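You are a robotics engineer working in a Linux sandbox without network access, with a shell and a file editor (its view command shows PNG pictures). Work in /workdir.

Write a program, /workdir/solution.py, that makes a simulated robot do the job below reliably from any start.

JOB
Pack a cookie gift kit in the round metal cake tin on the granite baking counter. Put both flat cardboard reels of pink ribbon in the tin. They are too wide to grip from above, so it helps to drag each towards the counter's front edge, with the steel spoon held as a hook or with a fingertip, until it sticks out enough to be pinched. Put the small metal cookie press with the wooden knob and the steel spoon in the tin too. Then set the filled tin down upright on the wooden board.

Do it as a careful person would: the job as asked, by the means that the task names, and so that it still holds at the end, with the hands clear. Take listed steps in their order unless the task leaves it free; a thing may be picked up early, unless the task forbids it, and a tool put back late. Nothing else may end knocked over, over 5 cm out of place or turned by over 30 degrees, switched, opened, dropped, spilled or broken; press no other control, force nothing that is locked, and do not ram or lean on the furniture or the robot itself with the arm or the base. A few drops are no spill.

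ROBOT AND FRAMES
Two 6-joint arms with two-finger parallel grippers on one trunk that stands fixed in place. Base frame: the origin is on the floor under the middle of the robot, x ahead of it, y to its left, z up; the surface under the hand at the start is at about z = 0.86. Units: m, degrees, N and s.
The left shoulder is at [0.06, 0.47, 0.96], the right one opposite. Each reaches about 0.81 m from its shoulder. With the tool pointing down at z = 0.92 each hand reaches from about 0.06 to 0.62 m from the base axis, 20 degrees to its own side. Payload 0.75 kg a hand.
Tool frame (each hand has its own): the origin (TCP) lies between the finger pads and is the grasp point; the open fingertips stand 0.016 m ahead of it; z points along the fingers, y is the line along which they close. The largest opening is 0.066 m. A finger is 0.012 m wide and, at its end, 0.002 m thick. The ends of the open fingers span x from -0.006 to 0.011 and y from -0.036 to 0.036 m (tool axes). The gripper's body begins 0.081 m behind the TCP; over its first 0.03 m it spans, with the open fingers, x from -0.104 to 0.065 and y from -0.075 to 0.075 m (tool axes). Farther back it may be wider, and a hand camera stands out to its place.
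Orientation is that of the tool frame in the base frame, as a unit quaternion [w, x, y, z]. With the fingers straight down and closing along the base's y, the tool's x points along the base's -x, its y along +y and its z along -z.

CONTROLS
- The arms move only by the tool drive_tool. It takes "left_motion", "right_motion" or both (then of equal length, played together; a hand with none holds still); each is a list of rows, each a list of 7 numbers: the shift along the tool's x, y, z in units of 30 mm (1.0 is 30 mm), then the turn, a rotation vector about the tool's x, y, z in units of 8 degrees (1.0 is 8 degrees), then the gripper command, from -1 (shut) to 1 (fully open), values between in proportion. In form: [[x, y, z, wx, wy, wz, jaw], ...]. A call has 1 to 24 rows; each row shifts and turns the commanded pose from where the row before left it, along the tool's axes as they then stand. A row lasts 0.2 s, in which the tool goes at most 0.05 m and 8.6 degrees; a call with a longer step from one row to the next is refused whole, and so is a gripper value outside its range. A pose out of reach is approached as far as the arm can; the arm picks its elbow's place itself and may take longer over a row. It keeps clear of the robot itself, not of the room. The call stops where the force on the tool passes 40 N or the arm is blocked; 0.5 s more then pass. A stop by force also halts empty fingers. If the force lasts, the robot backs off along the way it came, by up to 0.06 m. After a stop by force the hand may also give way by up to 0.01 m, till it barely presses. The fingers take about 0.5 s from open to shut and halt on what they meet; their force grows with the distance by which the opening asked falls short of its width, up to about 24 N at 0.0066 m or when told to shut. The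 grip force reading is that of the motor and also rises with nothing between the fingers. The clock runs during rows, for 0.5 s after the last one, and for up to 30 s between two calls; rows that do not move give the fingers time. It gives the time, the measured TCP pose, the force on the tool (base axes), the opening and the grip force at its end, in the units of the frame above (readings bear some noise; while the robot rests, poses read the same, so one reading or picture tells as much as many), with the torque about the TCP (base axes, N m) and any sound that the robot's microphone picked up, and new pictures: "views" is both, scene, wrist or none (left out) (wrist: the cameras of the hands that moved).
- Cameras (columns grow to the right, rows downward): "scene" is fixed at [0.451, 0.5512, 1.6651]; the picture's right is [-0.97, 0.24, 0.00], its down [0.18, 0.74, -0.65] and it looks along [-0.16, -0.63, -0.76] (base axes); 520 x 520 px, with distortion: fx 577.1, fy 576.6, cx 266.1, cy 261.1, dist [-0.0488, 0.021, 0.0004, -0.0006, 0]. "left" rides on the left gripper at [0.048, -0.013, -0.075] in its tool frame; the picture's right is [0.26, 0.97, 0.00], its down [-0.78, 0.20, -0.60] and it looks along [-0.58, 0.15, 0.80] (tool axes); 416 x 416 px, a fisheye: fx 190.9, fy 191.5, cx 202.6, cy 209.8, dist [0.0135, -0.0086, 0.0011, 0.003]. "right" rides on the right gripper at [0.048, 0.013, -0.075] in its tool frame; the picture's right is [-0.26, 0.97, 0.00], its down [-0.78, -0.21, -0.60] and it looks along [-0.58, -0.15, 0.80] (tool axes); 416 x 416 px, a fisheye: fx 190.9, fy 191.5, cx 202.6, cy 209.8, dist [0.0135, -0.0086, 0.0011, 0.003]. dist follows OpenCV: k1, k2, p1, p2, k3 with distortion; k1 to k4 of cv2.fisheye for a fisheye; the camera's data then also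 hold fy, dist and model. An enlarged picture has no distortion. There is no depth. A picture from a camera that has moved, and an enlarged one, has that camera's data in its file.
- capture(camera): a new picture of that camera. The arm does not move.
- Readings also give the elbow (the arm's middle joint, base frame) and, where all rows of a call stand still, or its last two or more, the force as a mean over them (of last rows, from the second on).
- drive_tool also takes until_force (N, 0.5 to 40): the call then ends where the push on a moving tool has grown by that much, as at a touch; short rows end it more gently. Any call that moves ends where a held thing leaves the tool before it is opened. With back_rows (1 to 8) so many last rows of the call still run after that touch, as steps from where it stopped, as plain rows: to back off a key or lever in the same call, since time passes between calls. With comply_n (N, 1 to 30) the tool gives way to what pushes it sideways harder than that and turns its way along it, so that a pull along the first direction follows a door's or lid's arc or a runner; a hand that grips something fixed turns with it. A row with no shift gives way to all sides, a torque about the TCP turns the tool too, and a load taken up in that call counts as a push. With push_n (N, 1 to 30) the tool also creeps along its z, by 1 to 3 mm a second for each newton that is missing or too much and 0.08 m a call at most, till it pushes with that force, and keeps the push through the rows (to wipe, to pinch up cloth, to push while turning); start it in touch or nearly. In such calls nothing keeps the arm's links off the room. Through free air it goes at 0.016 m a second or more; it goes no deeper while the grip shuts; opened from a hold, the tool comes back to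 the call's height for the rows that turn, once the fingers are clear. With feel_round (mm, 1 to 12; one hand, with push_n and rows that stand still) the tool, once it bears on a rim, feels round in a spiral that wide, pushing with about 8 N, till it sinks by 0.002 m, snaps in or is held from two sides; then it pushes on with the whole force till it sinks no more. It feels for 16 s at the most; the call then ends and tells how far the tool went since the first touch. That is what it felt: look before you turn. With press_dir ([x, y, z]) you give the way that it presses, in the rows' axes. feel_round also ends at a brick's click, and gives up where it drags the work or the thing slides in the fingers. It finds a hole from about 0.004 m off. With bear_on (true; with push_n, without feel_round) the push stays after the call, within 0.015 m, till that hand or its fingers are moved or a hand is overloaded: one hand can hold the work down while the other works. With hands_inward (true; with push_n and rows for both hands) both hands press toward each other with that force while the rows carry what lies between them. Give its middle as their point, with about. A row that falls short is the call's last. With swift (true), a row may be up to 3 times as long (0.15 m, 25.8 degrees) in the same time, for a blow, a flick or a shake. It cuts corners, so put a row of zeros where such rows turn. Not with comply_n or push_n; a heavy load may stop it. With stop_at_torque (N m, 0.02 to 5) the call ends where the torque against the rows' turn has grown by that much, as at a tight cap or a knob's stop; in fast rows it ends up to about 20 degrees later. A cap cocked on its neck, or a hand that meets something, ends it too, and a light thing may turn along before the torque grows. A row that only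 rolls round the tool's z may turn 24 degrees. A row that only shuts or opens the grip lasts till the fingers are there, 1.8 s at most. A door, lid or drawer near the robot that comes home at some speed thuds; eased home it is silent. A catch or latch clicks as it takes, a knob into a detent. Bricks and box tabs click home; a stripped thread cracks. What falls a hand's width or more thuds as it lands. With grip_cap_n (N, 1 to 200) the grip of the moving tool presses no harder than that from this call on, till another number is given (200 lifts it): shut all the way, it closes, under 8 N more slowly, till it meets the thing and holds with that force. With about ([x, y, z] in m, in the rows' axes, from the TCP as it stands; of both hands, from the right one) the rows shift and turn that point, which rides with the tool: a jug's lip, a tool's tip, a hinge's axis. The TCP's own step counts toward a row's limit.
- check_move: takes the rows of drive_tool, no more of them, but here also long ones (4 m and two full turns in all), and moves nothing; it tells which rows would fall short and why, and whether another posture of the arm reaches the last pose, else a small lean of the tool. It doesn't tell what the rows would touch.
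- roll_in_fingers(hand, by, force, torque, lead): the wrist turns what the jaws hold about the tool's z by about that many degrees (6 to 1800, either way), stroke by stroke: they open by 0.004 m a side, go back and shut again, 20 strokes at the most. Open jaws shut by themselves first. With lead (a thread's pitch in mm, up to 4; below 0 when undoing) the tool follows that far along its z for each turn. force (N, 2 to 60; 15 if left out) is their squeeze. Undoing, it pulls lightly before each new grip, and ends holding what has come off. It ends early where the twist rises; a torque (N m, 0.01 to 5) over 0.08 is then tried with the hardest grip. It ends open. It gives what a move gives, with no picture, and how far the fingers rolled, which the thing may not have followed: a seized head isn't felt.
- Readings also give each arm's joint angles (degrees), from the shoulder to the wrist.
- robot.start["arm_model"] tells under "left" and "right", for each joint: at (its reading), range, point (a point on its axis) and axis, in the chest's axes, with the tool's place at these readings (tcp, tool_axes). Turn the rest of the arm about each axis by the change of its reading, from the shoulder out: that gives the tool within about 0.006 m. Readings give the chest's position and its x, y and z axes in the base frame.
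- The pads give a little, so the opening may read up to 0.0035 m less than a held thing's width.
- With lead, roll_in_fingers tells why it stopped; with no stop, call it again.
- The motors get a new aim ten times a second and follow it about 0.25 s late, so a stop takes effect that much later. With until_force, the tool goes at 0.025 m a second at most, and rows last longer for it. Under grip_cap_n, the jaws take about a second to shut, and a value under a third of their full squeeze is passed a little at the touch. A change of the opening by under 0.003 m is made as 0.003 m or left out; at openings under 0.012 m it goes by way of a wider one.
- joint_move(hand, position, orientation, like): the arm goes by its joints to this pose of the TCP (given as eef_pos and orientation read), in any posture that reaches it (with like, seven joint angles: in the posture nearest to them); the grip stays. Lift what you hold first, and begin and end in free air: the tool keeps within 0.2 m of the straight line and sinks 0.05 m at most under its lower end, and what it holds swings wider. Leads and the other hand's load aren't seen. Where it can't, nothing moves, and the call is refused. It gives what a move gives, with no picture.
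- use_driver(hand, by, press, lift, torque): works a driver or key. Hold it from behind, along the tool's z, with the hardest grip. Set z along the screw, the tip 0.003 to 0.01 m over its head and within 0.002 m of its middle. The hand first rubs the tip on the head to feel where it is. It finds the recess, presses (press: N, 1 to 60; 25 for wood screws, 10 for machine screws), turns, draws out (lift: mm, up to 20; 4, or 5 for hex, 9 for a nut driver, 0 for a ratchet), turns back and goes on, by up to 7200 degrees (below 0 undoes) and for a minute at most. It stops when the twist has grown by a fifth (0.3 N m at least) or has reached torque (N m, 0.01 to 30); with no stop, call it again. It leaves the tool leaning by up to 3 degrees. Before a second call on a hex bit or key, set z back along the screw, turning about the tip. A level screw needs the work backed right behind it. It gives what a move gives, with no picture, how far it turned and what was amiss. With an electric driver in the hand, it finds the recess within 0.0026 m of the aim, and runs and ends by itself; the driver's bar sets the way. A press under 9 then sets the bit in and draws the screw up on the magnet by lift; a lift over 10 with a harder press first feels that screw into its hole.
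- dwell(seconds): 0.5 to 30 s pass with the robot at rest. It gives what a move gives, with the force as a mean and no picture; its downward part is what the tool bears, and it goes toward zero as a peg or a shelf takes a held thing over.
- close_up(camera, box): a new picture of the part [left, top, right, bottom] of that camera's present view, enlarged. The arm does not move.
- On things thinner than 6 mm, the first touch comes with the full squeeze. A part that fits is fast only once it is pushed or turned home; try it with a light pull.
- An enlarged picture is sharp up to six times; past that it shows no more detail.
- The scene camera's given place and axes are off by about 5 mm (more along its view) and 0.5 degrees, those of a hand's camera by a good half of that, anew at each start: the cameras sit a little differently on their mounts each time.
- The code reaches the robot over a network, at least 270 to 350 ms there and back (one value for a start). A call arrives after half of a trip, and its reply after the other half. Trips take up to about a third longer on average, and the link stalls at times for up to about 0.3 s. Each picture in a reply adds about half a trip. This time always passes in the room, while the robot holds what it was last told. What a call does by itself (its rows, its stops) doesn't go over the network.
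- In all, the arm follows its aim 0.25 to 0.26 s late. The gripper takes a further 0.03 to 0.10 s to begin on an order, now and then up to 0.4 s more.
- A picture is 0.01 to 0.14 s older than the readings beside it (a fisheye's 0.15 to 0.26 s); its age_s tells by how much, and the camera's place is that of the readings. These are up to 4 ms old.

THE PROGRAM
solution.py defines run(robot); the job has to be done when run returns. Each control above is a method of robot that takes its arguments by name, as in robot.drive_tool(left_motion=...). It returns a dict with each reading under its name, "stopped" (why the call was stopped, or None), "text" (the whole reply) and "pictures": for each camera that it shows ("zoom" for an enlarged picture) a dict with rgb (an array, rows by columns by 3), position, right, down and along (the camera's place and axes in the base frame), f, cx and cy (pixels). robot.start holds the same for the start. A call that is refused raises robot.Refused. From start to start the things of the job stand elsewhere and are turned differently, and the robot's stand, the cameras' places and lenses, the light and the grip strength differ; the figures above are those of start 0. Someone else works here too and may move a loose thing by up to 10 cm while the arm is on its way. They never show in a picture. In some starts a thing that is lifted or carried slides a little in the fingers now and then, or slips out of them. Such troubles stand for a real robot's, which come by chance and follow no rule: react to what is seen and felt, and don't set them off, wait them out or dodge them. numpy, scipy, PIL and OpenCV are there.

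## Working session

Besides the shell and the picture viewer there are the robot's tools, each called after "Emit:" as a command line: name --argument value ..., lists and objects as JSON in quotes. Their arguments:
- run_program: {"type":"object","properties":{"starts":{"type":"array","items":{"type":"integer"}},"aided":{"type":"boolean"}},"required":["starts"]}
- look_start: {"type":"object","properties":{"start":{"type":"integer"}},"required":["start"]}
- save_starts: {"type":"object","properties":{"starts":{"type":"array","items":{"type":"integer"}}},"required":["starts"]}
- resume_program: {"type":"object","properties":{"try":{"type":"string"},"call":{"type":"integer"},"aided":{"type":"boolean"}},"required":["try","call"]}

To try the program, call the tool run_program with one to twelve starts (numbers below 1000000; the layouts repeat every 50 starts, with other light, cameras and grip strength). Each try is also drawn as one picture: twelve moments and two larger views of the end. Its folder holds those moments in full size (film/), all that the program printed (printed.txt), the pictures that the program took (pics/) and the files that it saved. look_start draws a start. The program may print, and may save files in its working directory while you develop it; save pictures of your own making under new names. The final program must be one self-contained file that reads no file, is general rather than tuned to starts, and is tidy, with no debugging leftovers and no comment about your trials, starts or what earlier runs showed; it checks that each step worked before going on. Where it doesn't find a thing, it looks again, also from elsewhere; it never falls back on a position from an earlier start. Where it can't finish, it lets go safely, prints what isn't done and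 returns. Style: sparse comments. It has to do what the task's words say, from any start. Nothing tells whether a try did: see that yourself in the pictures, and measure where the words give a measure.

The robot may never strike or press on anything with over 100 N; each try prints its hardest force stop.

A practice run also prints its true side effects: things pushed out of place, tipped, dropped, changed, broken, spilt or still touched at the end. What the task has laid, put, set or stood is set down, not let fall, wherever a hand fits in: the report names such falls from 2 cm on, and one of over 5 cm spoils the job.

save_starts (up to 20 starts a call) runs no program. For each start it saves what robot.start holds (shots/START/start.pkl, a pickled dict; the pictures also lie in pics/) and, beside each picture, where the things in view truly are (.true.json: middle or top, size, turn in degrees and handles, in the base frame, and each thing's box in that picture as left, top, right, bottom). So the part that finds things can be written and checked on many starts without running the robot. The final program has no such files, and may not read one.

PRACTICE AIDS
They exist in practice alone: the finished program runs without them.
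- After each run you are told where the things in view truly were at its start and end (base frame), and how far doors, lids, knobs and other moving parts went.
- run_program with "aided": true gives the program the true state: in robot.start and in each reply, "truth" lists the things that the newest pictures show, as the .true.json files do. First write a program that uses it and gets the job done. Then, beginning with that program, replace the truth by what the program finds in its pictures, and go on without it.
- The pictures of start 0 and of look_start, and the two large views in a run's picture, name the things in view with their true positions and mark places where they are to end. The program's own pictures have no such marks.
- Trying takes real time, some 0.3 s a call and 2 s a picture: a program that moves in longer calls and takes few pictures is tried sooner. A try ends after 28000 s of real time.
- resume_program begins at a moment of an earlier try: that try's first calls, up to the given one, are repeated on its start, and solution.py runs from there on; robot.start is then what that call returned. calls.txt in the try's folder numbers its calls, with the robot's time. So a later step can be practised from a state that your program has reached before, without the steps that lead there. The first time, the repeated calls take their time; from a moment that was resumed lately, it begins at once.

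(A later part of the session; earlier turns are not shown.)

```bash
cd /workdir && sed -n 1,520p solution.py
```

```text
"""Pack two ribbon reels, a cookie press and a spoon in a cake tin, and set the tin on the board."""
import collections
import contextlib
import functools
import itertools

import cv2
import numpy as np
from scipy.ndimage import distance_transform_edt, map_coordinates
from scipy.optimize import least_squares, minimize
from scipy.spatial.transform import Rotation

TOP = 0.86
UP = np.array([0.0, 0.0, 1.0])
DOWN = np.diag([-1.0, 1.0, -1.0])
MAX_OPEN = 0.066
TIP = 0.016
FINGERTIP = np.array([0.003, 0.0, TIP])

REEL_R, REEL_H, RIBBON_R = 0.036, 0.022, 0.0315
TIN_R, TIN_FOOT, TIN_INSIDE, TIN_H, TIN_FLOOR = 0.090, 0.085, 0.082, 0.060, 0.003
RIM_OVER_TIP = 0.034
PRESS_R, PRESS_H, STAR_H, KNOB_R = 0.030, 0.040, 0.012, 0.011
SPOON_L, BOWL_L, BOWL_W = 0.19, 0.06, 0.04
BOARD_L, BOARD_W, BOARD_H = 0.23, 0.14, 0.012


class Trouble(Exception):
    """A step did not work out."""


class Moved(Trouble):
    """A thing is not where the step was planned for."""


def unit(v):
    v = np.asarray(v, float)
    return v / np.linalg.norm(v, axis=-1, keepdims=True)


def turn(axis, degrees):
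    return cv2.Rodrigues(np.asarray(axis, float) * np.radians(degrees))[0]


def rotvec(R):
    return Rotation.from_matrix(R).as_rotvec()


def heading(degrees):
    a = np.radians(degrees)
    return np.stack([np.cos(a), np.sin(a), np.zeros_like(a)], -1)


def bearing(v):
    return float(np.degrees(np.arctan2(v[1], v[0])))


def wrap(degrees):
    return (degrees + 180) % 360 - 180


def at(xy, z):
    return np.array([xy[0], xy[1], z], float)


def distance(a, b):
    return float(np.linalg.norm(np.subtract(a, b)))


def degrees_between(R0, R1):
    return float(np.degrees(np.linalg.norm(rotvec(R0.T @ R1))))


def apart(a, b):
    """The distance as seen from above."""
    return float(np.hypot(a[0] - b[0], a[1] - b[1]))


def angle_about(axis, a, b):
    a, b = a - axis * (a @ axis), b - axis * (b @ axis)
    return float(np.degrees(np.arctan2(axis @ np.cross(a, b), a @ b)))


def tool_frame(yaw, lean=0.0, roll=0.0):
    """Fingers down, then leaning toward the heading `yaw`, then rolled about themselves."""
    return turn(UP, yaw) @ turn([0, -1, 0], lean) @ DOWN @ turn(UP, roll)


def choose(options, room, enough, least):
    """The first option with enough room, else the roomiest one above `least`, else None."""
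    best = None
    for option in options:
        r = room(option)
        if r >= enough:
            return option
        if r > least:
            best, least = option, r
    return best


def blur(image, sigma):
    return cv2.GaussianBlur(image, (0, 0), sigma)


# ---------------------------------------------------------------- pictures

class View:
    """A picture with its camera's pose."""

    def __init__(self, pic):
        self.rgb = np.ascontiguousarray(pic["rgb"])
        self.p = np.array(pic["position"], float)
        self.R = Rotation.from_matrix(np.stack([pic["right"], pic["down"], pic["along"]], 1)).as_matrix()
        self.f = np.array([pic["f"], pic.get("fy", pic["f"])], float)
        self.c = np.array([pic["cx"], pic["cy"]], float)
        self.fisheye = pic.get("model") == "fisheye"
        self.k = np.array(pic.get("dist", np.zeros(5)), float)
        self.size = self.rgb.shape[0]
        self.balance = np.ones(3, np.float32)
        self.located = 0
        self.usable = np.zeros(self.rgb.shape[:2], np.uint8)
        if self.fisheye:
            cv2.circle(self.usable, tuple(int(v) for v in self.c), int(0.52 * self.size), 1, -1)
        else:
            self.usable[:] = 1
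        self.usable[:2] = self.usable[-2:] = self.usable[:, :2] = self.usable[:, -2:] = 0

    def _stretch(self, r2):
        k = self.k
        if self.fisheye:
            return 1 + r2 * (k[0] + r2 * (k[1] + r2 * (k[2] + r2 * k[3])))
        return 1 + r2 * (k[0] + r2 * (k[1] + r2 * k[4]))

    def pixels_local(self, c):
        r = np.hypot(c[..., 0], c[..., 1]) + 1e-12
        a = np.arctan2(r, c[..., 2])
        a = np.minimum(a, 1.5) if self.fisheye else np.tan(np.minimum(a, 1.35))
        return c[..., :2] * (a * self._stretch(a * a) / r)[..., None] * self.f + self.c

    def pixels(self, points):
        return self.pixels_local((np.asarray(points, float) - self.p) @ self.R)

    def rays_local(self, uv):
        d = (np.asarray(uv, float) - self.c) / self.f
        r = np.hypot(d[..., 0], d[..., 1]) + 1e-12
        a = r
        for _ in range(6):
            a = r / self._stretch(a * a)
        if not self.fisheye:
            a = np.arctan(a)
        return np.concatenate([d * (np.sin(a) / r)[..., None], np.cos(a)[..., None]], -1)

    def colours(self, points):
        """The colours at a 2D array of points in space, their pixels, and which of them are in view."""
        uv = self.pixels(points).astype(np.float32)
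        rgb = cv2.remap(self.rgb, uv[..., 0], uv[..., 1], cv2.INTER_CUBIC) * self.balance
        return rgb, uv, cv2.remap(self.usable, uv[..., 0], uv[..., 1], cv2.INTER_NEAREST) > 0

    def plan_view(self, grid, z):
        """The picture as seen from straight above at height z: colours, pixels, and pixels per millimetre."""
        rgb, uv, seen = self.colours(grid.points(z))
        du, dv = np.gradient(uv, axis=0), np.gradient(uv, axis=1)
        area = np.abs(du[..., 0] * dv[..., 1] - du[..., 1] * dv[..., 0])
        finest = np.sqrt((du ** 2).sum(-1) + (dv ** 2).sum(-1) + 1e-12)
        return rgb, uv, area / finest * (1.41e-3 / grid.step) * seen

    def adapt(self):
        """Scale the colours so that the granite is a middle grey."""
        rgb, _, detail = self.plan_view(Grid(0.20, 0.70, -0.55, 0.35, 0.002), TOP)
        grain = grain_of(rgb, 0.7) * cv2.erode((detail > 0.2).astype(np.uint8), np.ones((9, 9)))
        if (grain > 0).sum() > 500:
            stone = rgb[grain > np.percentile(grain[grain > 0], 60)]
            tint = np.median((stone + 8) / (stone + 8).mean(1, keepdims=True), 0)
            self.balance = (self.balance * 120 / (tint * np.median(stone.mean(1)) + 1)).astype(np.float32)


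class Grid:
    """A level lattice: rows run along x, columns along y."""

    def __init__(self, x0, x1, y0, y1, step=0.001):
        self.origin, self.step = np.array([x0, y0], float), step
        self.shape = (int(round((x1 - x0) / step)), int(round((y1 - y0) / step)))

    @classmethod
    def around(cls, xy, half, step=0.001):
        return cls(xy[0] - half, xy[0] + half, xy[1] - half, xy[1] + half, step)

    def points(self, z):
        i, j = np.ogrid[:self.shape[0], :self.shape[1]]
        return np.stack(np.broadcast_arrays(self.origin[0] + i * self.step, self.origin[1] + j * self.step, z), -1)

    def place(self, ij):
        return self.origin + np.asarray(ij, float) * self.step

    def index(self, xy):
        return (np.asarray(xy, float)[..., :2] - self.origin) / self.step

    def read(self, image, xy):
        ij = self.index(xy)
        return map_coordinates(image, ij.reshape(-1, 2).T, order=1, mode="nearest").reshape(ij.shape[:-1])


def log_grey(rgb):
    return np.log(np.maximum(rgb.mean(-1), 0).astype(np.float32) + 12)


def grain_of(rgb, sigma):
    g = log_grey(rgb)
    return blur(np.minimum(np.abs(blur(g, sigma) - blur(g, 2.5 * sigma)), 0.12), 2 * sigma)


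def roughness(view):
    """Contrast in all directions at once: 1 on granite, 0 on smooth things and along their edges."""
    gx, gy = np.gradient(blur(np.sqrt((view.rgb * view.balance).mean(-1) + 10), 0.6))
    a, b, c = (blur(m, 1.7) for m in (gx * gx, gx * gy, gy * gy))
    least = np.sqrt(np.maximum((a + c) / 2 - np.hypot((a - c) / 2, b), 0))
    return np.clip(2 * least / np.percentile(least[view.usable > 0], 70) - 0.6, 0, 1).astype(np.float32)


def speckle(rgb):
    """The granite's pattern in a 1 mm plan view, levelled to unit contrast."""
    g = log_grey(rgb)
    d = np.clip(blur(g, 1.1) - blur(g, 4.5), -0.4, 0.4)
    return d / np.sqrt(blur(d * d, 7) + 0.025 ** 2)


class Counter:
    """A map of the granite's pattern. The arms' readings are some degrees off; this map tells where a camera is."""
    PATCH = 14

    def __init__(self):
        self.grid = Grid(0.14, 0.76, -0.56, 0.46)
        self.total = np.zeros(self.grid.shape, np.float32)
        self.weight = np.zeros(self.grid.shape, np.float32)
        self.pattern = self.total.copy()

    def add(self, view, trust=1.0):
        rgb, _, detail = view.plan_view(self.grid, TOP)
        pattern = speckle(rgb)
        weight = cv2.erode(np.clip(detail - 0.25, 0, 0.6).astype(np.float32), np.ones((7, 7))) * trust
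        weight *= blur((np.abs(pattern) > 0.5).astype(np.float32), 4) ** 2
        self.total += pattern * weight
        self.weight += weight
        self.pattern = self.total / (self.weight + 1e-3)

    def _matches(self, view, search):
        h, whole = self.PATCH, self.grid
        span = int(np.clip(2600 * (view.p[2] - TOP), 130, 330))
        centre = whole.index(view.p).astype(int)
        lo, hi = np.maximum(centre - span, 0), np.minimum(centre + span, whole.shape)
        if (hi - lo < 4 * h).any():
            return np.zeros((0, 3)), np.zeros((0, 2))
        a, b = whole.place(lo), whole.place(hi)
        rgb, uv, detail = view.plan_view(Grid(a[0], b[0], a[1], b[1]), TOP)
        pattern = speckle(rgb)
        good = cv2.erode((detail > 0.22).astype(np.uint8), np.ones((2 * h + 1, 2 * h + 1)), borderValue=0)
        good = (good > 0) & (cv2.blur((np.abs(pattern) > 0.5).astype(np.float32), (2 * h, 2 * h)) > 0.45)
        pitch = int(np.clip(np.sqrt(good.sum() / 220), 6, 30))
        padded = cv2.copyMakeBorder(self.pattern, *[search] * 4, cv2.BORDER_CONSTANT)
        places, pixels = [], []
        for i, j in np.argwhere(good[::pitch, ::pitch]) * pitch:
            mi, mj = i + lo[0], j + lo[1]
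            fit = cv2.matchTemplate(padded[mi - h:mi + h + 2 * search + 1, mj - h:mj + h + 2 * search + 1],
                                    pattern[i - h:i + h + 1, j - h:j + h + 1], cv2.TM_CCOEFF_NORMED)
            u, v = np.unravel_index(fit.argmax(), fit.shape)
            if fit[u, v] < 0.5 or not (0 < u < 2 * search and 0 < v < 2 * search):
                continue
            du = (fit[u + 1, v] - fit[u - 1, v]) / (4 * fit[u, v] - 2 * fit[u + 1, v] - 2 * fit[u - 1, v] + 1e-9)
            dv = (fit[u, v + 1] - fit[u, v - 1]) / (4 * fit[u, v] - 2 * fit[u, v + 1] - 2 * fit[u, v - 1] + 1e-9)
            places.append(at(whole.place([mi + u + du - search, mj + v + dv - search]), TOP))
            pixels.append(uv[i, j])
        return np.array(places).reshape(-1, 3), np.array(pixels).reshape(-1, 2)

    def locate(self, view, search):
        """Correct the view's pose by the map. Returns the number of patches that agree, 0 on failure."""
        p0, R0 = view.p, view.R
        v = np.zeros(6)
        for reach, scales in ((search, (8, 3, 1)), (8, (2, 0.8)), (3, (0.5,))):
            places, pixels = self._matches(view, reach)
            if len(places) < 8:
                break
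            rays = view.rays_local(pixels) @ R0.T

            def misfit(v):
                d = rays @ cv2.Rodrigues(v[3:])[0].T
                p = p0 + v[:3]
                hit = p + d * ((TOP - p[2]) / np.minimum(d[:, 2:], -1e-3))
                return np.r_[1000 * (hit - places)[:, :2].ravel(), v[:3] / 0.03, v[3:] / 0.1]

            for scale in scales:
                v = least_squares(misfit, v, loss="cauchy", f_scale=scale, x_scale=[1e-3] * 3 + [5e-3] * 3).x
            agree = np.hypot(*misfit(v)[:-6].reshape(-1, 2).T) < 1.2 * reach / 3
            slopes = np.array([(misfit(v + e) - misfit(v))[:-6][np.repeat(agree, 2)] for e in 1e-6 * np.eye(6)]) * 1e6
            known = slopes @ slopes.T
            # Where little granite shows, stay near the expected pose.
            v = np.linalg.solve(known + np.diag(np.repeat([0.0004 * search, 0.0012 * search], 3) ** -2), known @ v)
            view.p, view.R = p0 + v[:3], cv2.Rodrigues(v[3:])[0] @ R0
        else:
            enough = agree.sum() >= max(20, 0.4 * len(agree))
            if enough and np.linalg.eigvalsh(np.cov(places[agree, :2].T))[0] > 0.012 ** 2:
                return int(agree.sum())
        view.p, view.R = p0, R0
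        return 0


# ---------------------------------------------------------------- finding things

class Thing:
    """Where a thing was seen. `sure` grows with the quality of the sighting."""

    def __init__(self, xy, sure=1.0, yaw=0.0):
        self.xy, self.sure, self.yaw = np.array(xy[:2], float), float(sure), float(yaw)


def work_area(step):
    return Grid(0.14, 0.70, -0.48, 0.36, step)


def hues(rgb):
    """Warmth (red over blue) and redness (red over green)."""
    r, g, b = np.moveaxis(np.maximum(rgb, 0) + 8, -1, 0)
    return (r - b) / (r + b), (r - g) / (r + g)


def is_wood(rgb):
    warmth, redness = hues(rgb)
    return (warmth > 0.17) & (warmth < 0.62) & (redness < 0.5 * warmth)


def is_card(rgb):
    """Tan, which the cameras wash out where it is bright."""
    warmth, redness = hues(rgb)
    least = np.interp(rgb[..., 0], (130, 180), (0.17, 0.10))
    return (warmth > least) & (warmth < 0.62) & (redness > 0.2 * warmth) & (redness < 0.75 * warmth)


def vividness(rgb):
    return np.clip((np.ptp(rgb, axis=-1) - 40) / 30, 0, 1).astype(np.float32)


def behind_tin(view, points, foot):
    """Which points are hidden by a tin whose foot has this middle."""
    hidden = np.zeros(points.shape[:-1], bool)
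    for z in foot[2] + np.linspace(0, TIN_H, 5):
        sight = view.p + (points - view.p) * (view.p[2] - z) / (view.p[2] - points[..., 2:])
        hidden |= np.linalg.norm((sight - foot)[..., :2], axis=-1) < TIN_R + 0.004
    return hidden


def ring_mean(image, inner, outer, step):
    n = int(outer / step) + 1
    r = np.hypot(*np.mgrid[-n:n + 1, -n:n + 1]) * step
    kernel = ((r >= inner) & (r <= outer)).astype(np.float32)
    return cv2.filter2D(image.astype(np.float32), -1, kernel / kernel.sum(), borderType=cv2.BORDER_CONSTANT)


def peaks(score, grid, least, spacing):
    score, found = score.copy(), []
    while score.max() > least and len(found) < 5:
        i, j = np.unravel_index(score.argmax(), score.shape)
        found.append(Thing(grid.place([i, j]), score[i, j]))
        cv2.circle(score, (int(j), int(i)), int(spacing / grid.step), 0, -1)
    return found


def sharpness(view, point):
    """Up to 1 for a thing seen from close by and from above."""
    d = view.p - point
    return float(np.clip(view.f[0] * d[2] / (d @ d) * 1e-3, 0, 1.2) / 1.2)


OFFSETS = np.arange(-16, 16.1, 0.5) * 1e-3
AROUND = heading(np.arange(0, 360, 1.0))


def ring_colours(view, xy, radius, z):
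    """Colours round a level circle: one row for each degree, one column for each radial offset."""
    rgb, _, seen = view.colours(at(xy, z) + AROUND[:, None] * np.maximum(radius + OFFSETS, 0)[:, None])
    return rgb, seen[:, 20:45].all(1)


def ring_shift(inside, use, slack):
    """The shift of a circle that lays it where `inside` falls most steeply outward, and that fall."""
    smooth = cv2.GaussianBlur(inside.astype(np.float32), (0, 0), 2.0, sigmaY=1.0)
    fall = (np.roll(smooth, 3, 1) - np.roll(smooth, -3, 1))[::3][use[::3]]
    shifts = np.array(list(itertools.product(OFFSETS[18:-18], OFFSETS[18:-18], [-slack, 0, slack])))
    r = shifts[:, :2] @ AROUND[::3][use[::3], :2].T + shifts[:, 2:]
    score = fall[np.arange(len(fall)), np.rint((r - OFFSETS[0]) / 0.0005).astype(int)].mean(1)
    best = score > score.max() - 0.03 * abs(score.max()) - 1e-6
    return shifts[best, :2].mean(0), score.max()


def fit_tan_disc(view, thing, radius, z, far_side_only=False):
    for _ in range(2):
        rgb, use = ring_colours(view, thing.xy, radius, z)
        if far_side_only:
            use &= AROUND @ (view.p - at(thing.xy, z)) < 0.15 * (view.p[2] - z)
        if use.mean() < 0.35:
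            return None
        yellow = rgb[..., 1] - rgb[..., 2]
        typical = max(np.median(yellow[use, 16:26]), 10)
        inside = np.clip(yellow[:, 16:26].mean(1, keepdims=True), 0.45 * typical, typical)
        shift, fall = ring_shift(np.clip(yellow / inside, 0, 1), use, 0.0007)
        thing = Thing(thing.xy + shift)
    thing.sure = fall * np.sqrt(use.mean()) * sharpness(view, at(thing.xy, z))
    return thing if fall > 0.2 else None


def find_reels(view, level):
    grid = work_area(0.002)
    rgb, _, detail = view.plan_view(grid, TOP + REEL_H + 0.003)
    seen = detail > 0.15
    card = seen & is_card(blur(rgb, 0.8))
    bright = card * np.clip((rgb[..., 1] - rgb[..., 2]) / 40, 0, 1)
    score = ring_mean((card + bright) / 2 - (seen & ~card), 0, REEL_R - 0.003, grid.step)
    score -= 1.2 * ring_mean(bright, REEL_R + 0.004, REEL_R + 0.012, grid.step)
    reels = [fit_tan_disc(view, reel, REEL_R, level(reel.xy) + REEL_H) for reel in peaks(score, grid, 0.25, 0.055)]
    return [reel for reel in reels if reel]


def find_press(view, level):
    grid = Grid(0.16, 0.66, -0.38, 0.32, 0.0015)
    rgb, _, detail = view.plan_view(grid, TOP + PRESS_H + 0.003)
    rgb = blur(rgb, 0.8)
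    warmth, redness = hues(rgb)
    tan = (detail > 0.25) & is_card(rgb) & (rgb[..., 0] > 80)
    score = ring_mean(tan & (warmth > 0.18) & (redness < 0.55 * warmth), 0, KNOB_R - 0.002, grid.step)
    score -= 1.5 * ring_mean(tan, KNOB_R + 0.003, 0.026, grid.step) + ring_mean(detail < 0.25, 0, 0.02, grid.step)
    score -= np.maximum(ring_mean(tan, 0.022, 0.04, grid.step) - 0.12, 0)
    knobs = [fit_tan_disc(view, knob, KNOB_R, level(knob.xy) + PRESS_H, True) for knob in peaks(score, grid, 0.5, 0.04)]
    return [knob for knob in knobs if knob]


def find_held_reel(view, hand):
    """The middle of a pinched reel in tool axes, from the angle that its ribbon spans."""
    rgb = blur(view.rgb * view.balance, 0.7)
    warmth, redness = hues(rgb)
    pink = (redness > 0.25) & (redness > 0.9 * warmth) & (rgb[..., 0] - rgb[..., 1] > 18)
    pink = cv2.morphologyEx(pink.astype(np.uint8), cv2.MORPH_OPEN, np.ones((1, 7)))
    labels = cv2.connectedComponents(cv2.dilate(pink, np.ones((25, 3))))[1] * pink
    sizes = np.bincount(labels.ravel(), minlength=2)[1:]
    if sizes.max() < 800:
        return None
    rays = view.rays_local(np.argwhere(labels == 1 + sizes.argmax())[:, ::-1]) @ hand.cam_R.T
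    low, high = np.percentile(np.arctan2(rays[:, 0], rays[:, 2]), [0.3, 99.7])
    way = np.array([np.sin((low + high) / 2), 0, np.cos((low + high) / 2)])
    return hand.cam_p * [1, 0, 1] + way * RIBBON_R / np.sin((high - low) / 2)


def round_tin(view, foot):
    """Along the outline of a tin whose foot has this middle: how much it looks like anything but the tin."""
    outward = AROUND @ (view.p - foot) > TIN_R
    low, low_seen = ring_colours(view, foot, TIN_FOOT, foot[2])
    rim, rim_seen = ring_colours(view, foot, TIN_R, foot[2] + TIN_H)
    use = np.where(outward, low_seen, rim_seen)
    looks = []
    for rgb in (low, rim):
        grey = log_grey(rgb)
        grain = np.abs(2 * grey - np.roll(grey, 2, 0) - np.roll(grey, -2, 0))
        typical = np.percentile(grain[use, 40:], 70) if use.any() else 1
        looks.append(np.clip(grain / (typical + 1e-3), vividness(rgb), 1))
    return np.where(outward[:, None], *looks), use


def fit_tin(view, tin, ground):
    match = tin.sure
    for _ in range(2):
        foot = at(tin.xy, ground(tin.xy))
        outside, use = round_tin(view, foot)
        if use.mean() < 0.25:
            return None
        shift, fall = ring_shift(-outside, use, 0.001)
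        tin = Thing(tin.xy + shift, 3 * (match * fall - 0.05) * use.mean() * sharpness(view, foot + TIN_H * UP))
    return tin if tin.sure > 0.015 and tin.xy[0] < 0.635 else None


def find_swing(view, pivot, outward):
    """By how many degrees a tin that is held by its wall has swung round the fingers, from the line of its rim."""
    slopes = np.gradient(blur(np.sqrt(view.rgb * view.balance + 10), 0.8), axis=(1, 0))
    rim = (TIN_R - 0.001) * AROUND[::2] - (TIN_R - 0.003) * outward + RIM_OVER_TIP * UP
    fits = list(itertools.product(range(-16, 17), range(-3, 8), (-0.004, -0.001, 0.002)))
    rims = [(rim + rise * UP) @ (turn(UP, swing) @ turn(np.cross(UP, outward), tilt)).T for swing, tilt, rise in fits]
    uv = view.pixels(pivot + rims).astype(np.float32)
    way = np.roll(uv, 1, 1) - np.roll(uv, -1, 1)
    weight = np.sqrt(np.linalg.norm(way, axis=-1)) * cv2.remap(view.usable, uv, None, cv2.INTER_NEAREST)
    u, v = np.split(unit(way), 2, axis=-1)
    du, dv = (cv2.remap(slope, uv, None, cv2.INTER_LINEAR) for slope in slopes)
    across, along = (np.linalg.norm(slope, axis=-1) for slope in (du * v - dv * u, du * u + dv * v))
    match = (np.tanh(np.maximum(across - 2 * along, 0)) * weight).sum(1) / (weight.sum(1) + 20)
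    return fits[match.argmax()][0] if match.max() > 0.35 else 0


def find_tin(view, ground, expected=None):
    """The tin's outline is where grain and colour end: its rim or, on the camera's side, its foot."""
    grid, rough, margin = work_area(0.002), roughness(view), 60
    levels = []
    for z in (TOP + 0.004, TOP + TIN_H + 0.004):
        rgb, uv, detail = view.plan_view(grid, z)
        grain = cv2.remap(rough, uv[..., 0], uv[..., 1], cv2.INTER_LINEAR)
        image = blur(np.maximum(grain, vividness(rgb)), 1)
        levels.append(np.pad(np.where(detail > 0.2, image, np.nan), margin, constant_values=np.nan))

    def shifted(level, by):
        i, j = margin + np.rint(by[:2] / grid.step).astype(int)
        return level[i:i + grid.shape[0], j:j + grid.shape[1]]

    def rise(level, radius, way):
        inner = np.fmax(*(shifted(level, (radius - inset) * way) for inset in (0.008, 0.016)))
        return shifted(level, (radius + 0.002) * way) - inner

    toward = view.p - grid.points(TOP)
    steps = [np.where(toward @ way > TIN_R, rise(levels[0], TIN_FOOT, way), rise(levels[1], TIN_R, way))
             for way in AROUND[::10]]
    granite, seen = (ring_mean(image * (detail > 0.2), 0, 0.08, grid.step) for image in (grain, 1))
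    score = np.nansum(steps, 0) / (np.isfinite(steps).sum(0) + 8) - np.maximum(granite / (seen + 0.05) - 0.25, 0)
    if expected:
        score += 0.1 * (np.linalg.norm(grid.points(0)[..., :2] - expected.xy, axis=-1) < 0.025)
    return list(filter(None, (fit_tin(view, tin, ground) for tin in peaks(score, grid, 0.25, 0.08)[:2])))
```

Emit:
run_program --starts '[40,41,42,43,44]' --aided false

```text
start 40: the program ran to its end; ended at 448 s after 211 calls; force stops 1, the hardest at 40 N; side effects: none; picture: runs/022_start40/film.png
truly, at the start (base frame, m): ribbon reel middle [0.378, -0.144, 0.871], turned 92.0 degrees; round cake tin middle [0.53, -0.18, 0.89], turned 90.0 degrees; ribbon reel middle [0.364, -0.269, 0.871], turned 144.0 degrees; star cookie press middle [0.443, -0.03, 0.88], turned 90.0 degrees; table spoon middle [0.323, 0.063, 0.863], turned -99.0 degrees; wooden spice board middle [0.5, 0.11, 0.866], turned -180.0 degrees; dish of apricot glaze middle [0.42, -0.42, 0.873], turned 90.0 degrees; stand mixer bowl middle [0.54, 0.281, 0.954], turned -90.0 degrees; stand mixer whisk middle [0.54, 0.3, 0.947], turned to 0.0 degrees (shut 0.0, open 360.0); stand mixer tilt head middle [0.597, 0.3, 1.15], turned to -0.0 degrees (shut 0.0, open 55.0); baking counter second drawer middle [0.458, -0.31, 0.716], slid to 0.0 (shut 0.0, open 0.38); pastry brush middle [0.42, -0.55, 0.866], turned -180.0 degrees; kitchen scale tare button middle [0.654, -0.075, 0.879], slid to -0.0 (shut 0.0, open 0.002)
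truly, at the end (base frame, m): ribbon reel middle [0.468, 0.126, 0.886], turned -164.0 degrees; round cake tin middle [0.488, 0.087, 0.902], turned 141.0 degrees; ribbon reel middle [0.531, 0.081, 0.886], turned -144.0 degrees; star cookie press middle [0.457, 0.053, 0.895], turned -98.0 degrees; table spoon middle [0.454, 0.085, 0.922], turned 0.0 degrees; wooden spice board middle [0.5, 0.11, 0.866], turned -180.0 degrees; dish of apricot glaze middle [0.42, -0.42, 0.873], turned 90.0 degrees
truly, parts that move: stand mixer whisk turns from 0 (shut) to 360 (open) degrees: 0 at the start, 0 to 0 on the way, 0 at the end; stand mixer tilt head turns from 0 (shut) to 55 (open) degrees: -0 at the start, -0 to -0 on the way, -0 at the end; baking counter second drawer slides from 0 (shut) to 380 (open) mm: 0 at the start, 0 to 0 on the way, 0 at the end; kitchen scale tare button slides from 0 (shut) to 2 (open) mm: -0 at the start, -0 to -0 on the way, -0 at the end; baking counter first drawer slides from 0 (shut) to 380 (open) mm: 0 at the start, 0 to 0 on the way, 0 at the end; stand mixer speed dial turns from 0 (shut) to 120 (open) degrees: 0 at the start, 0 to 0 on the way, 0 at the end; icing turntable plate turns from 0 (shut) to 360 (open) degrees: 0 at the start, 0 to 0 on the way, 0 at the end
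Done.

start 41: the program ran to its end; ended at 444 s after 210 calls; force stops 0; side effects: none; picture: runs/022_start41/film.png
truly, at the start (base frame, m): ribbon reel middle [0.316, -0.081, 0.871], turned 21.0 degrees; round cake tin middle [0.53, -0.13, 0.89], turned 90.0 degrees; ribbon reel middle [0.315, -0.238, 0.871], turned -71.0 degrees; star cookie press middle [0.483, 0.003, 0.88], turned -3.0 degrees; table spoon middle [0.35, 0.07, 0.863], turned -180.0 degrees; wooden spice board middle [0.5, 0.16, 0.866], turned -180.0 degrees; dish of apricot glaze middle [0.42, -0.37, 0.873], turned 90.0 degrees; stand mixer bowl middle [0.54, 0.331, 0.954], turned -90.0 degrees; stand mixer tilt head middle [0.597, 0.35, 1.15], turned to -0.0 degrees (shut 0.0, open 55.0); pastry brush middle [0.42, -0.5, 0.866], turned -180.0 degrees; baking counter second drawer middle [0.458, -0.26, 0.716], slid to 0.0 (shut 0.0, open 0.38); kitchen scale tare button middle [0.654, -0.025, 0.879], slid to -0.0 (shut 0.0, open 0.002); plain layer gateau middle [0.7, -0.33, 0.978], turned 90.0 degrees
truly, at the end (base frame, m): ribbon reel middle [0.47, 0.188, 0.886], turned 94.0 degrees; round cake tin middle [0.478, 0.148, 0.902], turned 122.0 degrees; ribbon reel middle [0.521, 0.135, 0.886], turned -8.0 degrees; star cookie press middle [0.443, 0.127, 0.895], turned 151.0 degrees; table spoon middle [0.495, 0.117, 0.922], turned 119.0 degrees; wooden spice board middle [0.5, 0.16, 0.866], turned -180.0 degrees; dish of apricot glaze middle [0.42, -0.37, 0.873], turned 90.0 degrees
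truly, parts that move: stand mixer tilt head turns from 0 (shut) to 55 (open) degrees: -0 at the start, -0 to -0 on the way, -0 at the end; baking counter second drawer slides from 0 (shut) to 380 (open) mm: 0 at the start, 0 to 0 on the way, 0 at the end; kitchen scale tare button slides from 0 (shut) to 2 (open) mm: -0 at the start, -0 to -0 on the way, -0 at the end; baking counter first drawer slides from 0 (shut) to 380 (open) mm: 0 at the start, 0 to 0 on the way, 0 at the end; stand mixer speed dial turns from 0 (shut) to 120 (open) degrees: 0 at the start, 0 to 0 on the way, 0 at the end; stand mixer whisk turns from 0 (shut) to 360 (open) degrees: 0 at the start, 0 to 0 on the way, 0 at the end; icing turntable plate turns from 0 (shut) to 360 (open) degrees: 0 at the start, 0 to 0 on the way, 0 at the end
Done.

start 42: the program ran to its end; ended at 446 s after 215 calls; force stops 0; side effects: none; picture: runs/022_start42/film.png
truly, at the start (base frame, m): ribbon reel middle [0.343, -0.084, 0.871], turned 174.0 degrees; round cake tin middle [0.531, -0.156, 0.89], turned 92.0 degrees; ribbon reel middle [0.374, -0.22, 0.871], turned 101.0 degrees; star cookie press middle [0.447, -0.003, 0.88], turned 37.0 degrees; table spoon middle [0.291, 0.071, 0.863], turned -85.0 degrees; wooden spice board middle [0.472, 0.145, 0.866], turned 2.0 degrees; dish of apricot glaze middle [0.42, -0.37, 0.873], turned 90.0 degrees; stand mixer bowl middle [0.54, 0.331, 0.954], turned -90.0 degrees; pastry brush middle [0.42, -0.5, 0.866], turned -180.0 degrees; stand mixer tilt head middle [0.597, 0.35, 1.15], turned to -0.0 degrees (shut 0.0, open 55.0); baking counter second drawer middle [0.458, -0.26, 0.716], slid to 0.0 (shut 0.0, open 0.38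); kitchen scale tare button middle [0.654, -0.025, 0.879], slid to -0.0 (shut 0.0, open 0.002); plain layer gateau middle [0.7, -0.33, 0.978], turned 90.0 degrees
truly, at the end (base frame, m): ribbon reel middle [0.474, 0.163, 0.886], turned -73.0 degrees; round cake tin middle [0.451, 0.128, 0.902], turned -179.0 degrees; ribbon reel middle [0.407, 0.141, 0.886], turned -130.0 degrees; star cookie press middle [0.456, 0.09, 0.895], turned -111.0 degrees; table spoon middle [0.435, 0.155, 0.918], turned -12.0 degrees; wooden spice board middle [0.472, 0.145, 0.866], turned 2.0 degrees; dish of apricot glaze middle [0.42, -0.37, 0.873], turned 90.0 degrees
truly, parts that move: stand mixer tilt head turns from 0 (shut) to 55 (open) degrees: -0 at the start, -0 to -0 on the way, -0 at the end; baking counter second drawer slides from 0 (shut) to 380 (open) mm: 0 at the start, 0 to 0 on the way, 0 at the end; kitchen scale tare button slides from 0 (shut) to 2 (open) mm: -0 at the start, -0 to -0 on the way, -0 at the end; stand mixer whisk turns from 0 (shut) to 360 (open) degrees: 0 at the start, 0 to 0 on the way, 0 at the end; baking counter first drawer slides from 0 (shut) to 380 (open) mm: 0 at the start, 0 to 0 on the way, 0 at the end; stand mixer speed dial turns from 0 (shut) to 120 (open) degrees: 0 at the start, 0 to 0 on the way, 0 at the end; icing turntable plate turns from 0 (shut) to 360 (open) degrees: 0 at the start, 0 to 0 on the way, 0 at the end
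Done.

start 43: the program ran to its end; ended at 412 s after 192 calls; force stops 0; side effects: none; picture: runs/022_start43/film.png
truly, at the start (base frame, m): ribbon reel middle [0.267, -0.056, 0.871], turned 130.0 degrees; round cake tin middle [0.48, -0.13, 0.89], turned 90.0 degrees; ribbon reel middle [0.272, -0.199, 0.871], turned 95.0 degrees; star cookie press middle [0.393, 0.02, 0.88], turned 90.0 degrees; table spoon middle [0.3, 0.07, 0.863], turned 180.0 degrees; wooden spice board middle [0.45, 0.16, 0.866], turned -180.0 degrees; dish of apricot glaze middle [0.37, -0.37, 0.873], turned 90.0 degrees; stand mixer bowl middle [0.49, 0.33, 0.954], turned -90.0 degrees; plain layer gateau middle [0.65, -0.33, 0.978], turned 90.0 degrees; stand mixer whisk middle [0.49, 0.35, 0.947], turned to 0.0 degrees (shut 0.0, open 360.0); stand mixer tilt head middle [0.548, 0.35, 1.15], turned to -0.0 degrees (shut 0.0, open 55.0); icing turntable plate middle [0.65, -0.33, 0.946], turned to 0.0 degrees (shut 0.0, open 360.0); pastry brush middle [0.37, -0.5, 0.866], turned 180.0 degrees; baking counter second drawer middle [0.408, -0.26, 0.716], slid to 0.0 (shut 0.0, open 0.38); icing turntable middle [0.65, -0.33, 0.9], turned -90.0 degrees; stand mixer speed dial middle [0.64, 0.294, 1.01], turned to 0.0 degrees (shut 0.0, open 120.0)
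truly, at the end (base frame, m): ribbon reel middle [0.459, 0.179, 0.886], turned -155.0 degrees; round cake tin middle [0.431, 0.147, 0.902], turned 150.0 degrees; ribbon reel middle [0.391, 0.152, 0.886], turned -165.0 degrees; star cookie press middle [0.454, 0.103, 0.895], turned -2.0 degrees; table spoon middle [0.463, 0.146, 0.921], turned -174.0 degrees; wooden spice board middle [0.45, 0.16, 0.866], turned -180.0 degrees; dish of apricot glaze middle [0.37, -0.37, 0.873], turned 90.0 degrees; stand mixer whisk middle [0.49, 0.35, 0.947], turned to 0.0 degrees (shut 0.0, open 360.0); stand mixer bowl middle [0.49, 0.33, 0.954], turned -90.0 degrees; pastry brush middle [0.37, -0.5, 0.866], turned 180.0 degrees
truly, parts that move: stand mixer whisk turns from 0 (shut) to 360 (open) degrees: 0 at the start, 0 to 0 on the way, 0 at the end; stand mixer tilt head turns from 0 (shut) to 55 (open) degrees: -0 at the start, -0 to -0 on the way, -0 at the end; icing turntable plate turns from 0 (shut) to 360 (open) degrees: 0 at the start, 0 to 0 on the way, 0 at the end; baking counter second drawer slides from 0 (shut) to 380 (open) mm: 0 at the start, 0 to 0 on the way, 0 at the end; stand mixer speed dial turns from 0 (shut) to 120 (open) degrees: 0 at the start, 0 to 0 on the way, 0 at the end; baking counter first drawer slides from 0 (shut) to 380 (open) mm: 0 at the start, 0 to 0 on the way, 0 at the end; kitchen scale tare button slides from 0 (shut) to 2 (open) mm: -0 at the start, -0 to -0 on the way, -0 at the end; tart shell iron lid turns from 0 (shut) to 100 (open) degrees: -0 at the start, -0 to -0 on the way, -0 at the end
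Done.

start 44: the program ran to its end; ended at 414 s after 205 calls; force stops 0; side effects: none; picture: runs/022_start44/film.png
truly, at the start (base frame, m): ribbon reel middle [0.311, -0.093, 0.871], turned -3.0 degrees; round cake tin middle [0.53, -0.13, 0.89], turned 90.0 degrees; ribbon reel middle [0.383, -0.235, 0.871], turned 81.0 degrees; star cookie press middle [0.496, 0.014, 0.88], turned -44.0 degrees; table spoon middle [0.35, 0.07, 0.863], turned 180.0 degrees; wooden spice board middle [0.5, 0.16, 0.866], turned -180.0 degrees; dish of apricot glaze middle [0.42, -0.37, 0.873], turned 90.0 degrees; stand mixer bowl middle [0.54, 0.33, 0.954], turned -90.0 degrees; stand mixer whisk middle [0.54, 0.35, 0.947], turned to 0.0 degrees (shut 0.0, open 360.0); stand mixer tilt head middle [0.598, 0.35, 1.15], turned to -0.0 degrees (shut 0.0, open 55.0); pastry brush middle [0.42, -0.5, 0.866], turned 180.0 degrees; baking counter second drawer middle [0.458, -0.26, 0.716], slid to 0.0 (shut 0.0, open 0.38); kitchen scale tare button middle [0.654, -0.025, 0.879], slid to -0.0 (shut 0.0, open 0.002); plain layer gateau middle [0.7, -0.33, 0.978], turned 90.0 degrees
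truly, at the end (base frame, m): ribbon reel middle [0.521, 0.153, 0.886], turned 77.0 degrees; round cake tin middle [0.478, 0.151, 0.902], turned 150.0 degrees; ribbon reel middle [0.45, 0.184, 0.886], turned -177.0 degrees; star cookie press middle [0.514, 0.152, 0.917], turned 17.0 degrees; table spoon middle [0.488, 0.17, 0.915], turned -163.0 degrees; wooden spice board middle [0.5, 0.16, 0.866], turned -180.0 degrees; dish of apricot glaze middle [0.42, -0.37, 0.873], turned 90.0 degrees
truly, parts that move: stand mixer whisk turns from 0 (shut) to 360 (open) degrees: 0 at the start, 0 to 0 on the way, 0 at the end; stand mixer tilt head turns from 0 (shut) to 55 (open) degrees: -0 at the start, -0 to -0 on the way, -0 at the end; baking counter second drawer slides from 0 (shut) to 380 (open) mm: 0 at the start, 0 to 0 on the way, 0 at the end; kitchen scale tare button slides from 0 (shut) to 2 (open) mm: -0 at the start, -0 to -0 on the way, -0 at the end; baking counter first drawer slides from 0 (shut) to 380 (open) mm: 0 at the start, 0 to 0 on the way, 0 at the end; stand mixer speed dial turns from 0 (shut) to 120 (open) degrees: 0 at the start, 0 to 0 on the way, 0 at the end; icing turntable plate turns from 0 (shut) to 360 (open) degrees: 0 at the start, 0 to 0 on the way, 0 at the end
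the reel has moved
Done.
```

View /workdir/runs/022_start40/film.png

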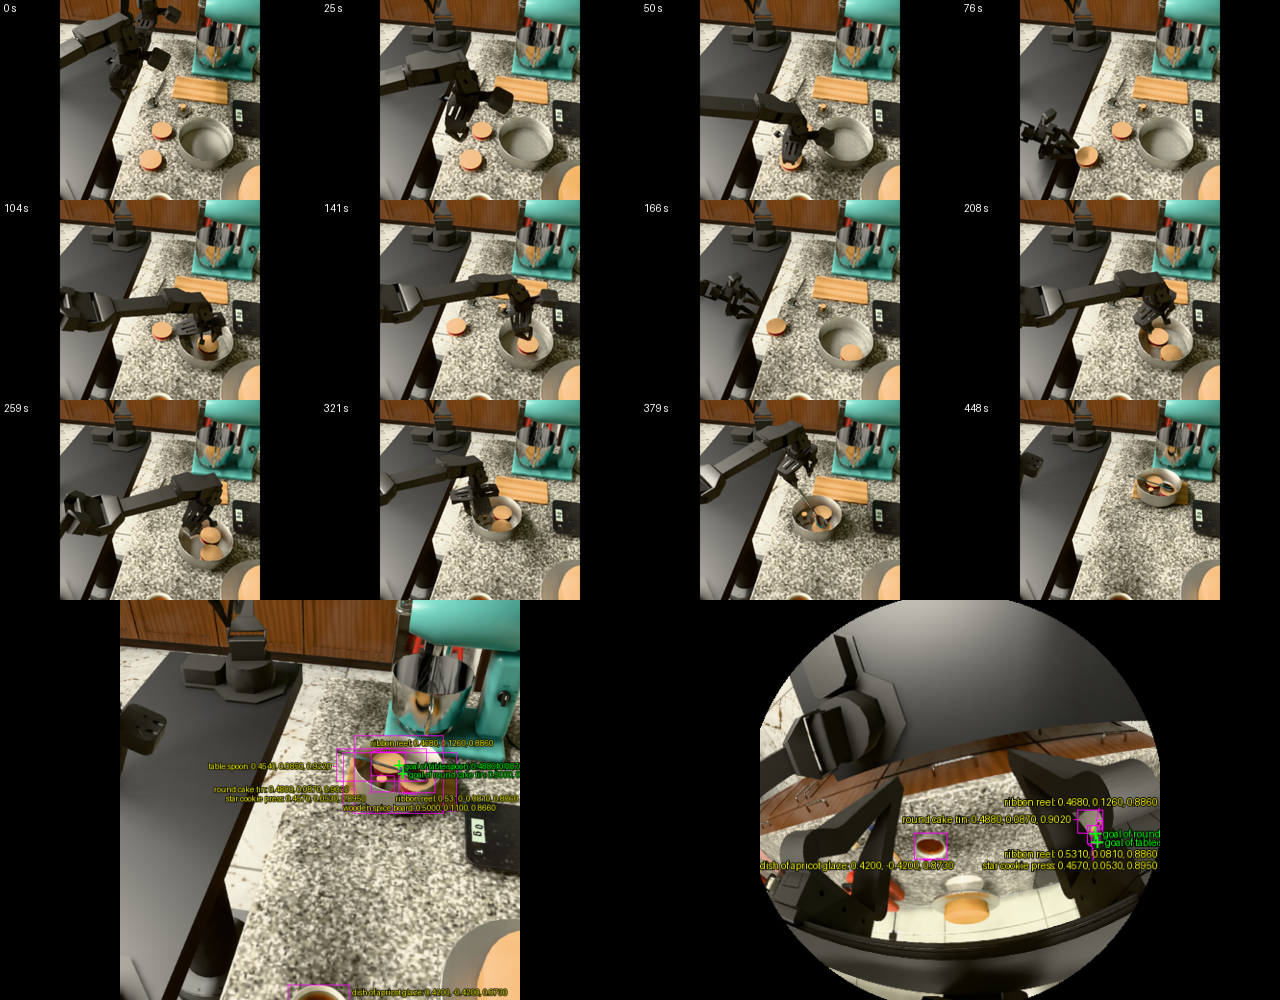

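```bash
cd /workdir && ls runs/022_start40 && grep -n -i "stop\|force" runs/022_start40/calls.txt | head -40; cat runs/022_start40/printed.txt
```

```text
calls.txt
film
film.png
pics
printed.txt
solution.py
Done.
```

```bash
cd /workdir && cat runs/022_start40/calls.txt | cut -c1-150 | head -230; ls runs/022_start40/pics | wc -l
```

```text
1 0.7 s close_up
2 1.4 s close_up
3 3.8 s drive_tool
4 6.3 s drive_tool
5 6.7 s close_up
6 7.5 s close_up
7 10.2 s drive_tool
8 11.5 s drive_tool
9 14.2 s drive_tool
10 15.5 s drive_tool
11 18.4 s drive_tool
12 19.7 s drive_tool
13 22.8 s drive_tool
14 25.1 s drive_tool
15 26.4 s drive_tool
16 28.9 s drive_tool
17 30.2 s drive_tool
18 32.8 s drive_tool
19 34.1 s drive_tool
20 44.3 s drive_tool
21 45.6 s drive_tool
22 48.8 s drive_tool
23 50.4 s drive_tool
24 51.6 s drive_tool
25 52.7 s drive_tool
26 54.1 s drive_tool
27 55.4 s drive_tool
28 60.3 s drive_tool
29 62.4 s drive_tool
30 63.9 s drive_tool
31 65.2 s drive_tool
32 71.0 s drive_tool
33 72.3 s drive_tool
34 74.8 s drive_tool
35 76.4 s drive_tool
36 78.0 s drive_tool
37 80.0 s drive_tool
38 83.2 s drive_tool
39 84.5 s drive_tool
40 88.7 s drive_tool
41 90.0 s drive_tool
42 92.6 s drive_tool
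43 94.4 s drive_tool
44 95.5 s drive_tool
45 96.9 s drive_tool
46 99.4 s drive_tool
47 103.7 s drive_tool
48 105.6 s drive_tool
49 107.0 s drive_tool
50 108.3 s drive_tool
51 114.6 s drive_tool
52 115.8 s drive_tool
53 119.1 s drive_tool
54 120.7 s drive_tool
55 121.9 s drive_tool
56 123.1 s drive_tool
57 124.5 s drive_tool
58 125.8 s drive_tool
59 131.1 s drive_tool
60 133.7 s drive_tool
61 135.2 s drive_tool
62 136.4 s drive_tool
63 141.0 s drive_tool
64 142.3 s drive_tool
65 145.4 s drive_tool
66 146.8 s drive_tool
67 148.0 s drive_tool
68 149.0 s drive_tool
69 150.6 s drive_tool
70 153.2 s drive_tool
71 155.5 s drive_tool
72 156.9 s drive_tool
73 158.3 s drive_tool
74 164.8 s drive_tool
75 166.1 s drive_tool
76 168.6 s drive_tool
77 170.3 s drive_tool
78 171.4 s drive_tool
79 173.1 s drive_tool
80 175.2 s drive_tool
81 178.3 s drive_tool
82 179.6 s drive_tool
83 185.6 s drive_tool
84 186.9 s drive_tool
85 189.9 s drive_tool
86 191.1 s drive_tool
87 192.2 s drive_tool
88 194.1 s drive_tool
89 195.2 s drive_tool
90 196.3 s drive_tool
91 197.7 s drive_tool
92 201.4 s drive_tool
93 205.9 s drive_tool
94 207.8 s drive_tool
95 209.1 s drive_tool
96 210.5 s drive_tool
97 215.0 s drive_tool
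98 216.3 s drive_tool
99 219.7 s drive_tool
100 221.2 s drive_tool
101 222.2 s drive_tool
102 223.4 s drive_tool
103 224.9 s drive_tool
104 227.4 s drive_tool
105 229.8 s drive_tool
106 232.2 s drive_tool
107 233.5 s drive_tool
108 238.2 s drive_tool
109 239.5 s drive_tool
110 242.5 s drive_tool
111 243.8 s drive_tool
112 244.9 s drive_tool
113 246.0 s drive_tool
114 248.0 s drive_tool
115 249.3 s drive_tool
116 251.0 s drive_tool
117 256.9 s drive_tool
118 258.6 s drive_tool
119 259.8 s drive_tool
120 262.5 s drive_tool
121 263.6 s drive_tool
122 264.7 s drive_tool
123 266.4 s drive_tool
124 267.5 s drive_tool
125 269.4 s drive_tool
126 270.9 s drive_tool
127 273.1 s drive_tool
128 274.4 s drive_tool
129 280.3 s drive_tool
130 284.2 s drive_tool
131 285.4 s drive_tool
132 288.8 s drive_tool
133 290.0 s drive_tool
134 293.6 s drive_tool
135 294.9 s drive_tool
136 298.4 s drive_tool
137 299.5 s drive_tool
138 300.5 s drive_tool
139 301.7 s drive_tool
140 303.8 s drive_tool
141 305.1 s drive_tool
142 306.6 s drive_tool
143 307.7 s drive_tool
144 309.0 s drive_tool
145 312.6 s drive_tool
146 313.8 s drive_tool
147 315.0 s drive_tool
148 317.2 s drive_tool
149 319.1 s drive_tool
150 321.3 s drive_tool
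151 322.8 s drive_tool
152 324.6 s drive_tool
153 326.0 s drive_tool
154 333.4 s drive_tool
155 334.9 s drive_tool
156 336.2 s drive_tool
157 339.3 s drive_tool
158 341.0 s drive_tool
159 342.1 s drive_tool
160 343.2 s drive_tool
161 344.8 s drive_tool
162 346.1 s drive_tool
163 347.4 s drive_tool
164 348.7 s drive_tool
165 350.3 s drive_tool
166 354.9 s drive_tool
167 356.2 s drive_tool
168 359.0 s drive_tool
169 360.4 s drive_tool
170 363.1 s drive_tool
171 364.4 s drive_tool
172 366.3 s drive_tool
173 368.2 s drive_tool
174 369.3 s drive_tool
175 370.3 s drive_tool
176 371.8 s drive_tool
177 373.9 s drive_tool
178 376.0 s drive_tool
179 377.4 s drive_tool
180 379.4 s drive_tool
181 380.7 s drive_tool
182 387.4 s drive_tool
183 391.1 s drive_tool
184 392.5 s drive_tool
185 396.1 s drive_tool
186 397.4 s drive_tool
187 400.9 s drive_tool
188 402.3 s drive_tool
189 404.5 s drive_tool
190 405.6 s drive_tool
191 406.7 s drive_tool
192 408.9 s drive_tool
193 410.2 s drive_tool
194 411.9 s drive_tool
195 413.4 s drive_tool
196 414.7 s drive_tool
197 416.0 s drive_tool
198 419.7 s drive_tool
199 420.9 s drive_tool
200 422.2 s drive_tool
201 424.9 s drive_tool
202 427.0 s drive_tool
203 428.9 s drive_tool
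204 430.3 s drive_tool
205 433.4 s drive_tool
206 434.7 s drive_tool
207 437.8 s drive_tool
208 439.1 s drive_tool
209 441.1 s drive_tool
210 442.2 s drive_tool
211 447.4 s drive_tool
100
```

```bash
cd /workdir && cat src/20_arm.py
```

```text
# ---------------------------------------------------------------- arms

class Chain:
    """Forward and inverse kinematics of one arm, in the elbow-up posture."""
    JOINTS = [0, 1, 3, 4, 5, 6]

    def __init__(self, model, chest, chest_axes):
        B = np.array(chest_axes, float).T
        self.q0 = np.array(model["at"])[self.JOINTS]
        self.range = np.array(model["range"])[self.JOINTS]
        self.point = np.array(model["point"])[self.JOINTS] @ B.T + chest
        self.axis = unit(np.array(model["axis"])[self.JOINTS] @ B.T)
        self.p0 = B @ model["tcp"] + chest
        self.R0 = Rotation.from_matrix(B @ np.array(model["tool_axes"]).T).as_matrix()
        self.shoulder, self.elbow, self.wrist = self.point[1], self.point[2], self.point[4]
        self.upper = np.linalg.norm(self.elbow - self.shoulder)
        self.fore = np.linalg.norm(self.wrist - self.elbow)
        self.to_wrist = self.R0.T @ (self.wrist - self.p0)

    def forward(self, q):
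        p, R = self.p0, self.R0
        for i in range(5, -1, -1):
            T = turn(self.axis[i], q[i] - self.q0[i])
            p, R = self.point[i] + T @ (p - self.point[i]), T @ R
        return p, R

    def elbow_at(self, q):
        d = q - self.q0
        return self.shoulder + turn(self.axis[0], d[0]) @ turn(self.axis[1], d[1]) @ (self.elbow - self.shoulder)

    def inverse(self, p, R):
        a, S, E, W = self.axis, self.shoulder, self.elbow, self.wrist
        w = p + R @ self.to_wrist
        bend = (self.upper ** 2 + self.fore ** 2 - (w - S) @ (w - S)) / (2 * self.upper * self.fore)
        if abs(bend) >= 1:
            return None
        d1 = angle_about(a[0], W - S, w - S)
        now = angle_about(a[2], S - E, W - E)
        d3 = np.sign(now) * np.degrees(np.arccos(bend)) - now
        T1, T3 = turn(a[0], d1), turn(a[2], d3)
        d2 = angle_about(a[1], E + T3 @ (W - E) - S, T1.T @ (w - S))
        M = (T1 @ turn(a[1], d2) @ T3).T @ R @ self.R0.T
        now = angle_about(a[4], a[3], a[5])
        d5 = np.sign(now) * np.degrees(np.arccos(np.clip(a[3] @ M @ a[5], -1, 1))) - now
        T5 = turn(a[4], d5)
        d4 = angle_about(a[3], T5 @ a[5], M @ a[5])
        d6 = angle_about(a[5], a[4], (turn(a[3], d4) @ T5).T @ M @ a[4])
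        return wrap(self.q0 + [d1, d2, d3, d4, d5, d6])

    def margin(self, q):
        """Degrees left to the nearest joint limit, stretched or folded elbow, or straight wrist."""
        if q is None:
            return -90.0
        return float(min((q - self.range[:, 0]).min(), (self.range[:, 1] - q).min(),
                         0.65 * (q[2] - 12), 2 * (166 - q[2]), 0.6 * (q[4] - 12)))
```

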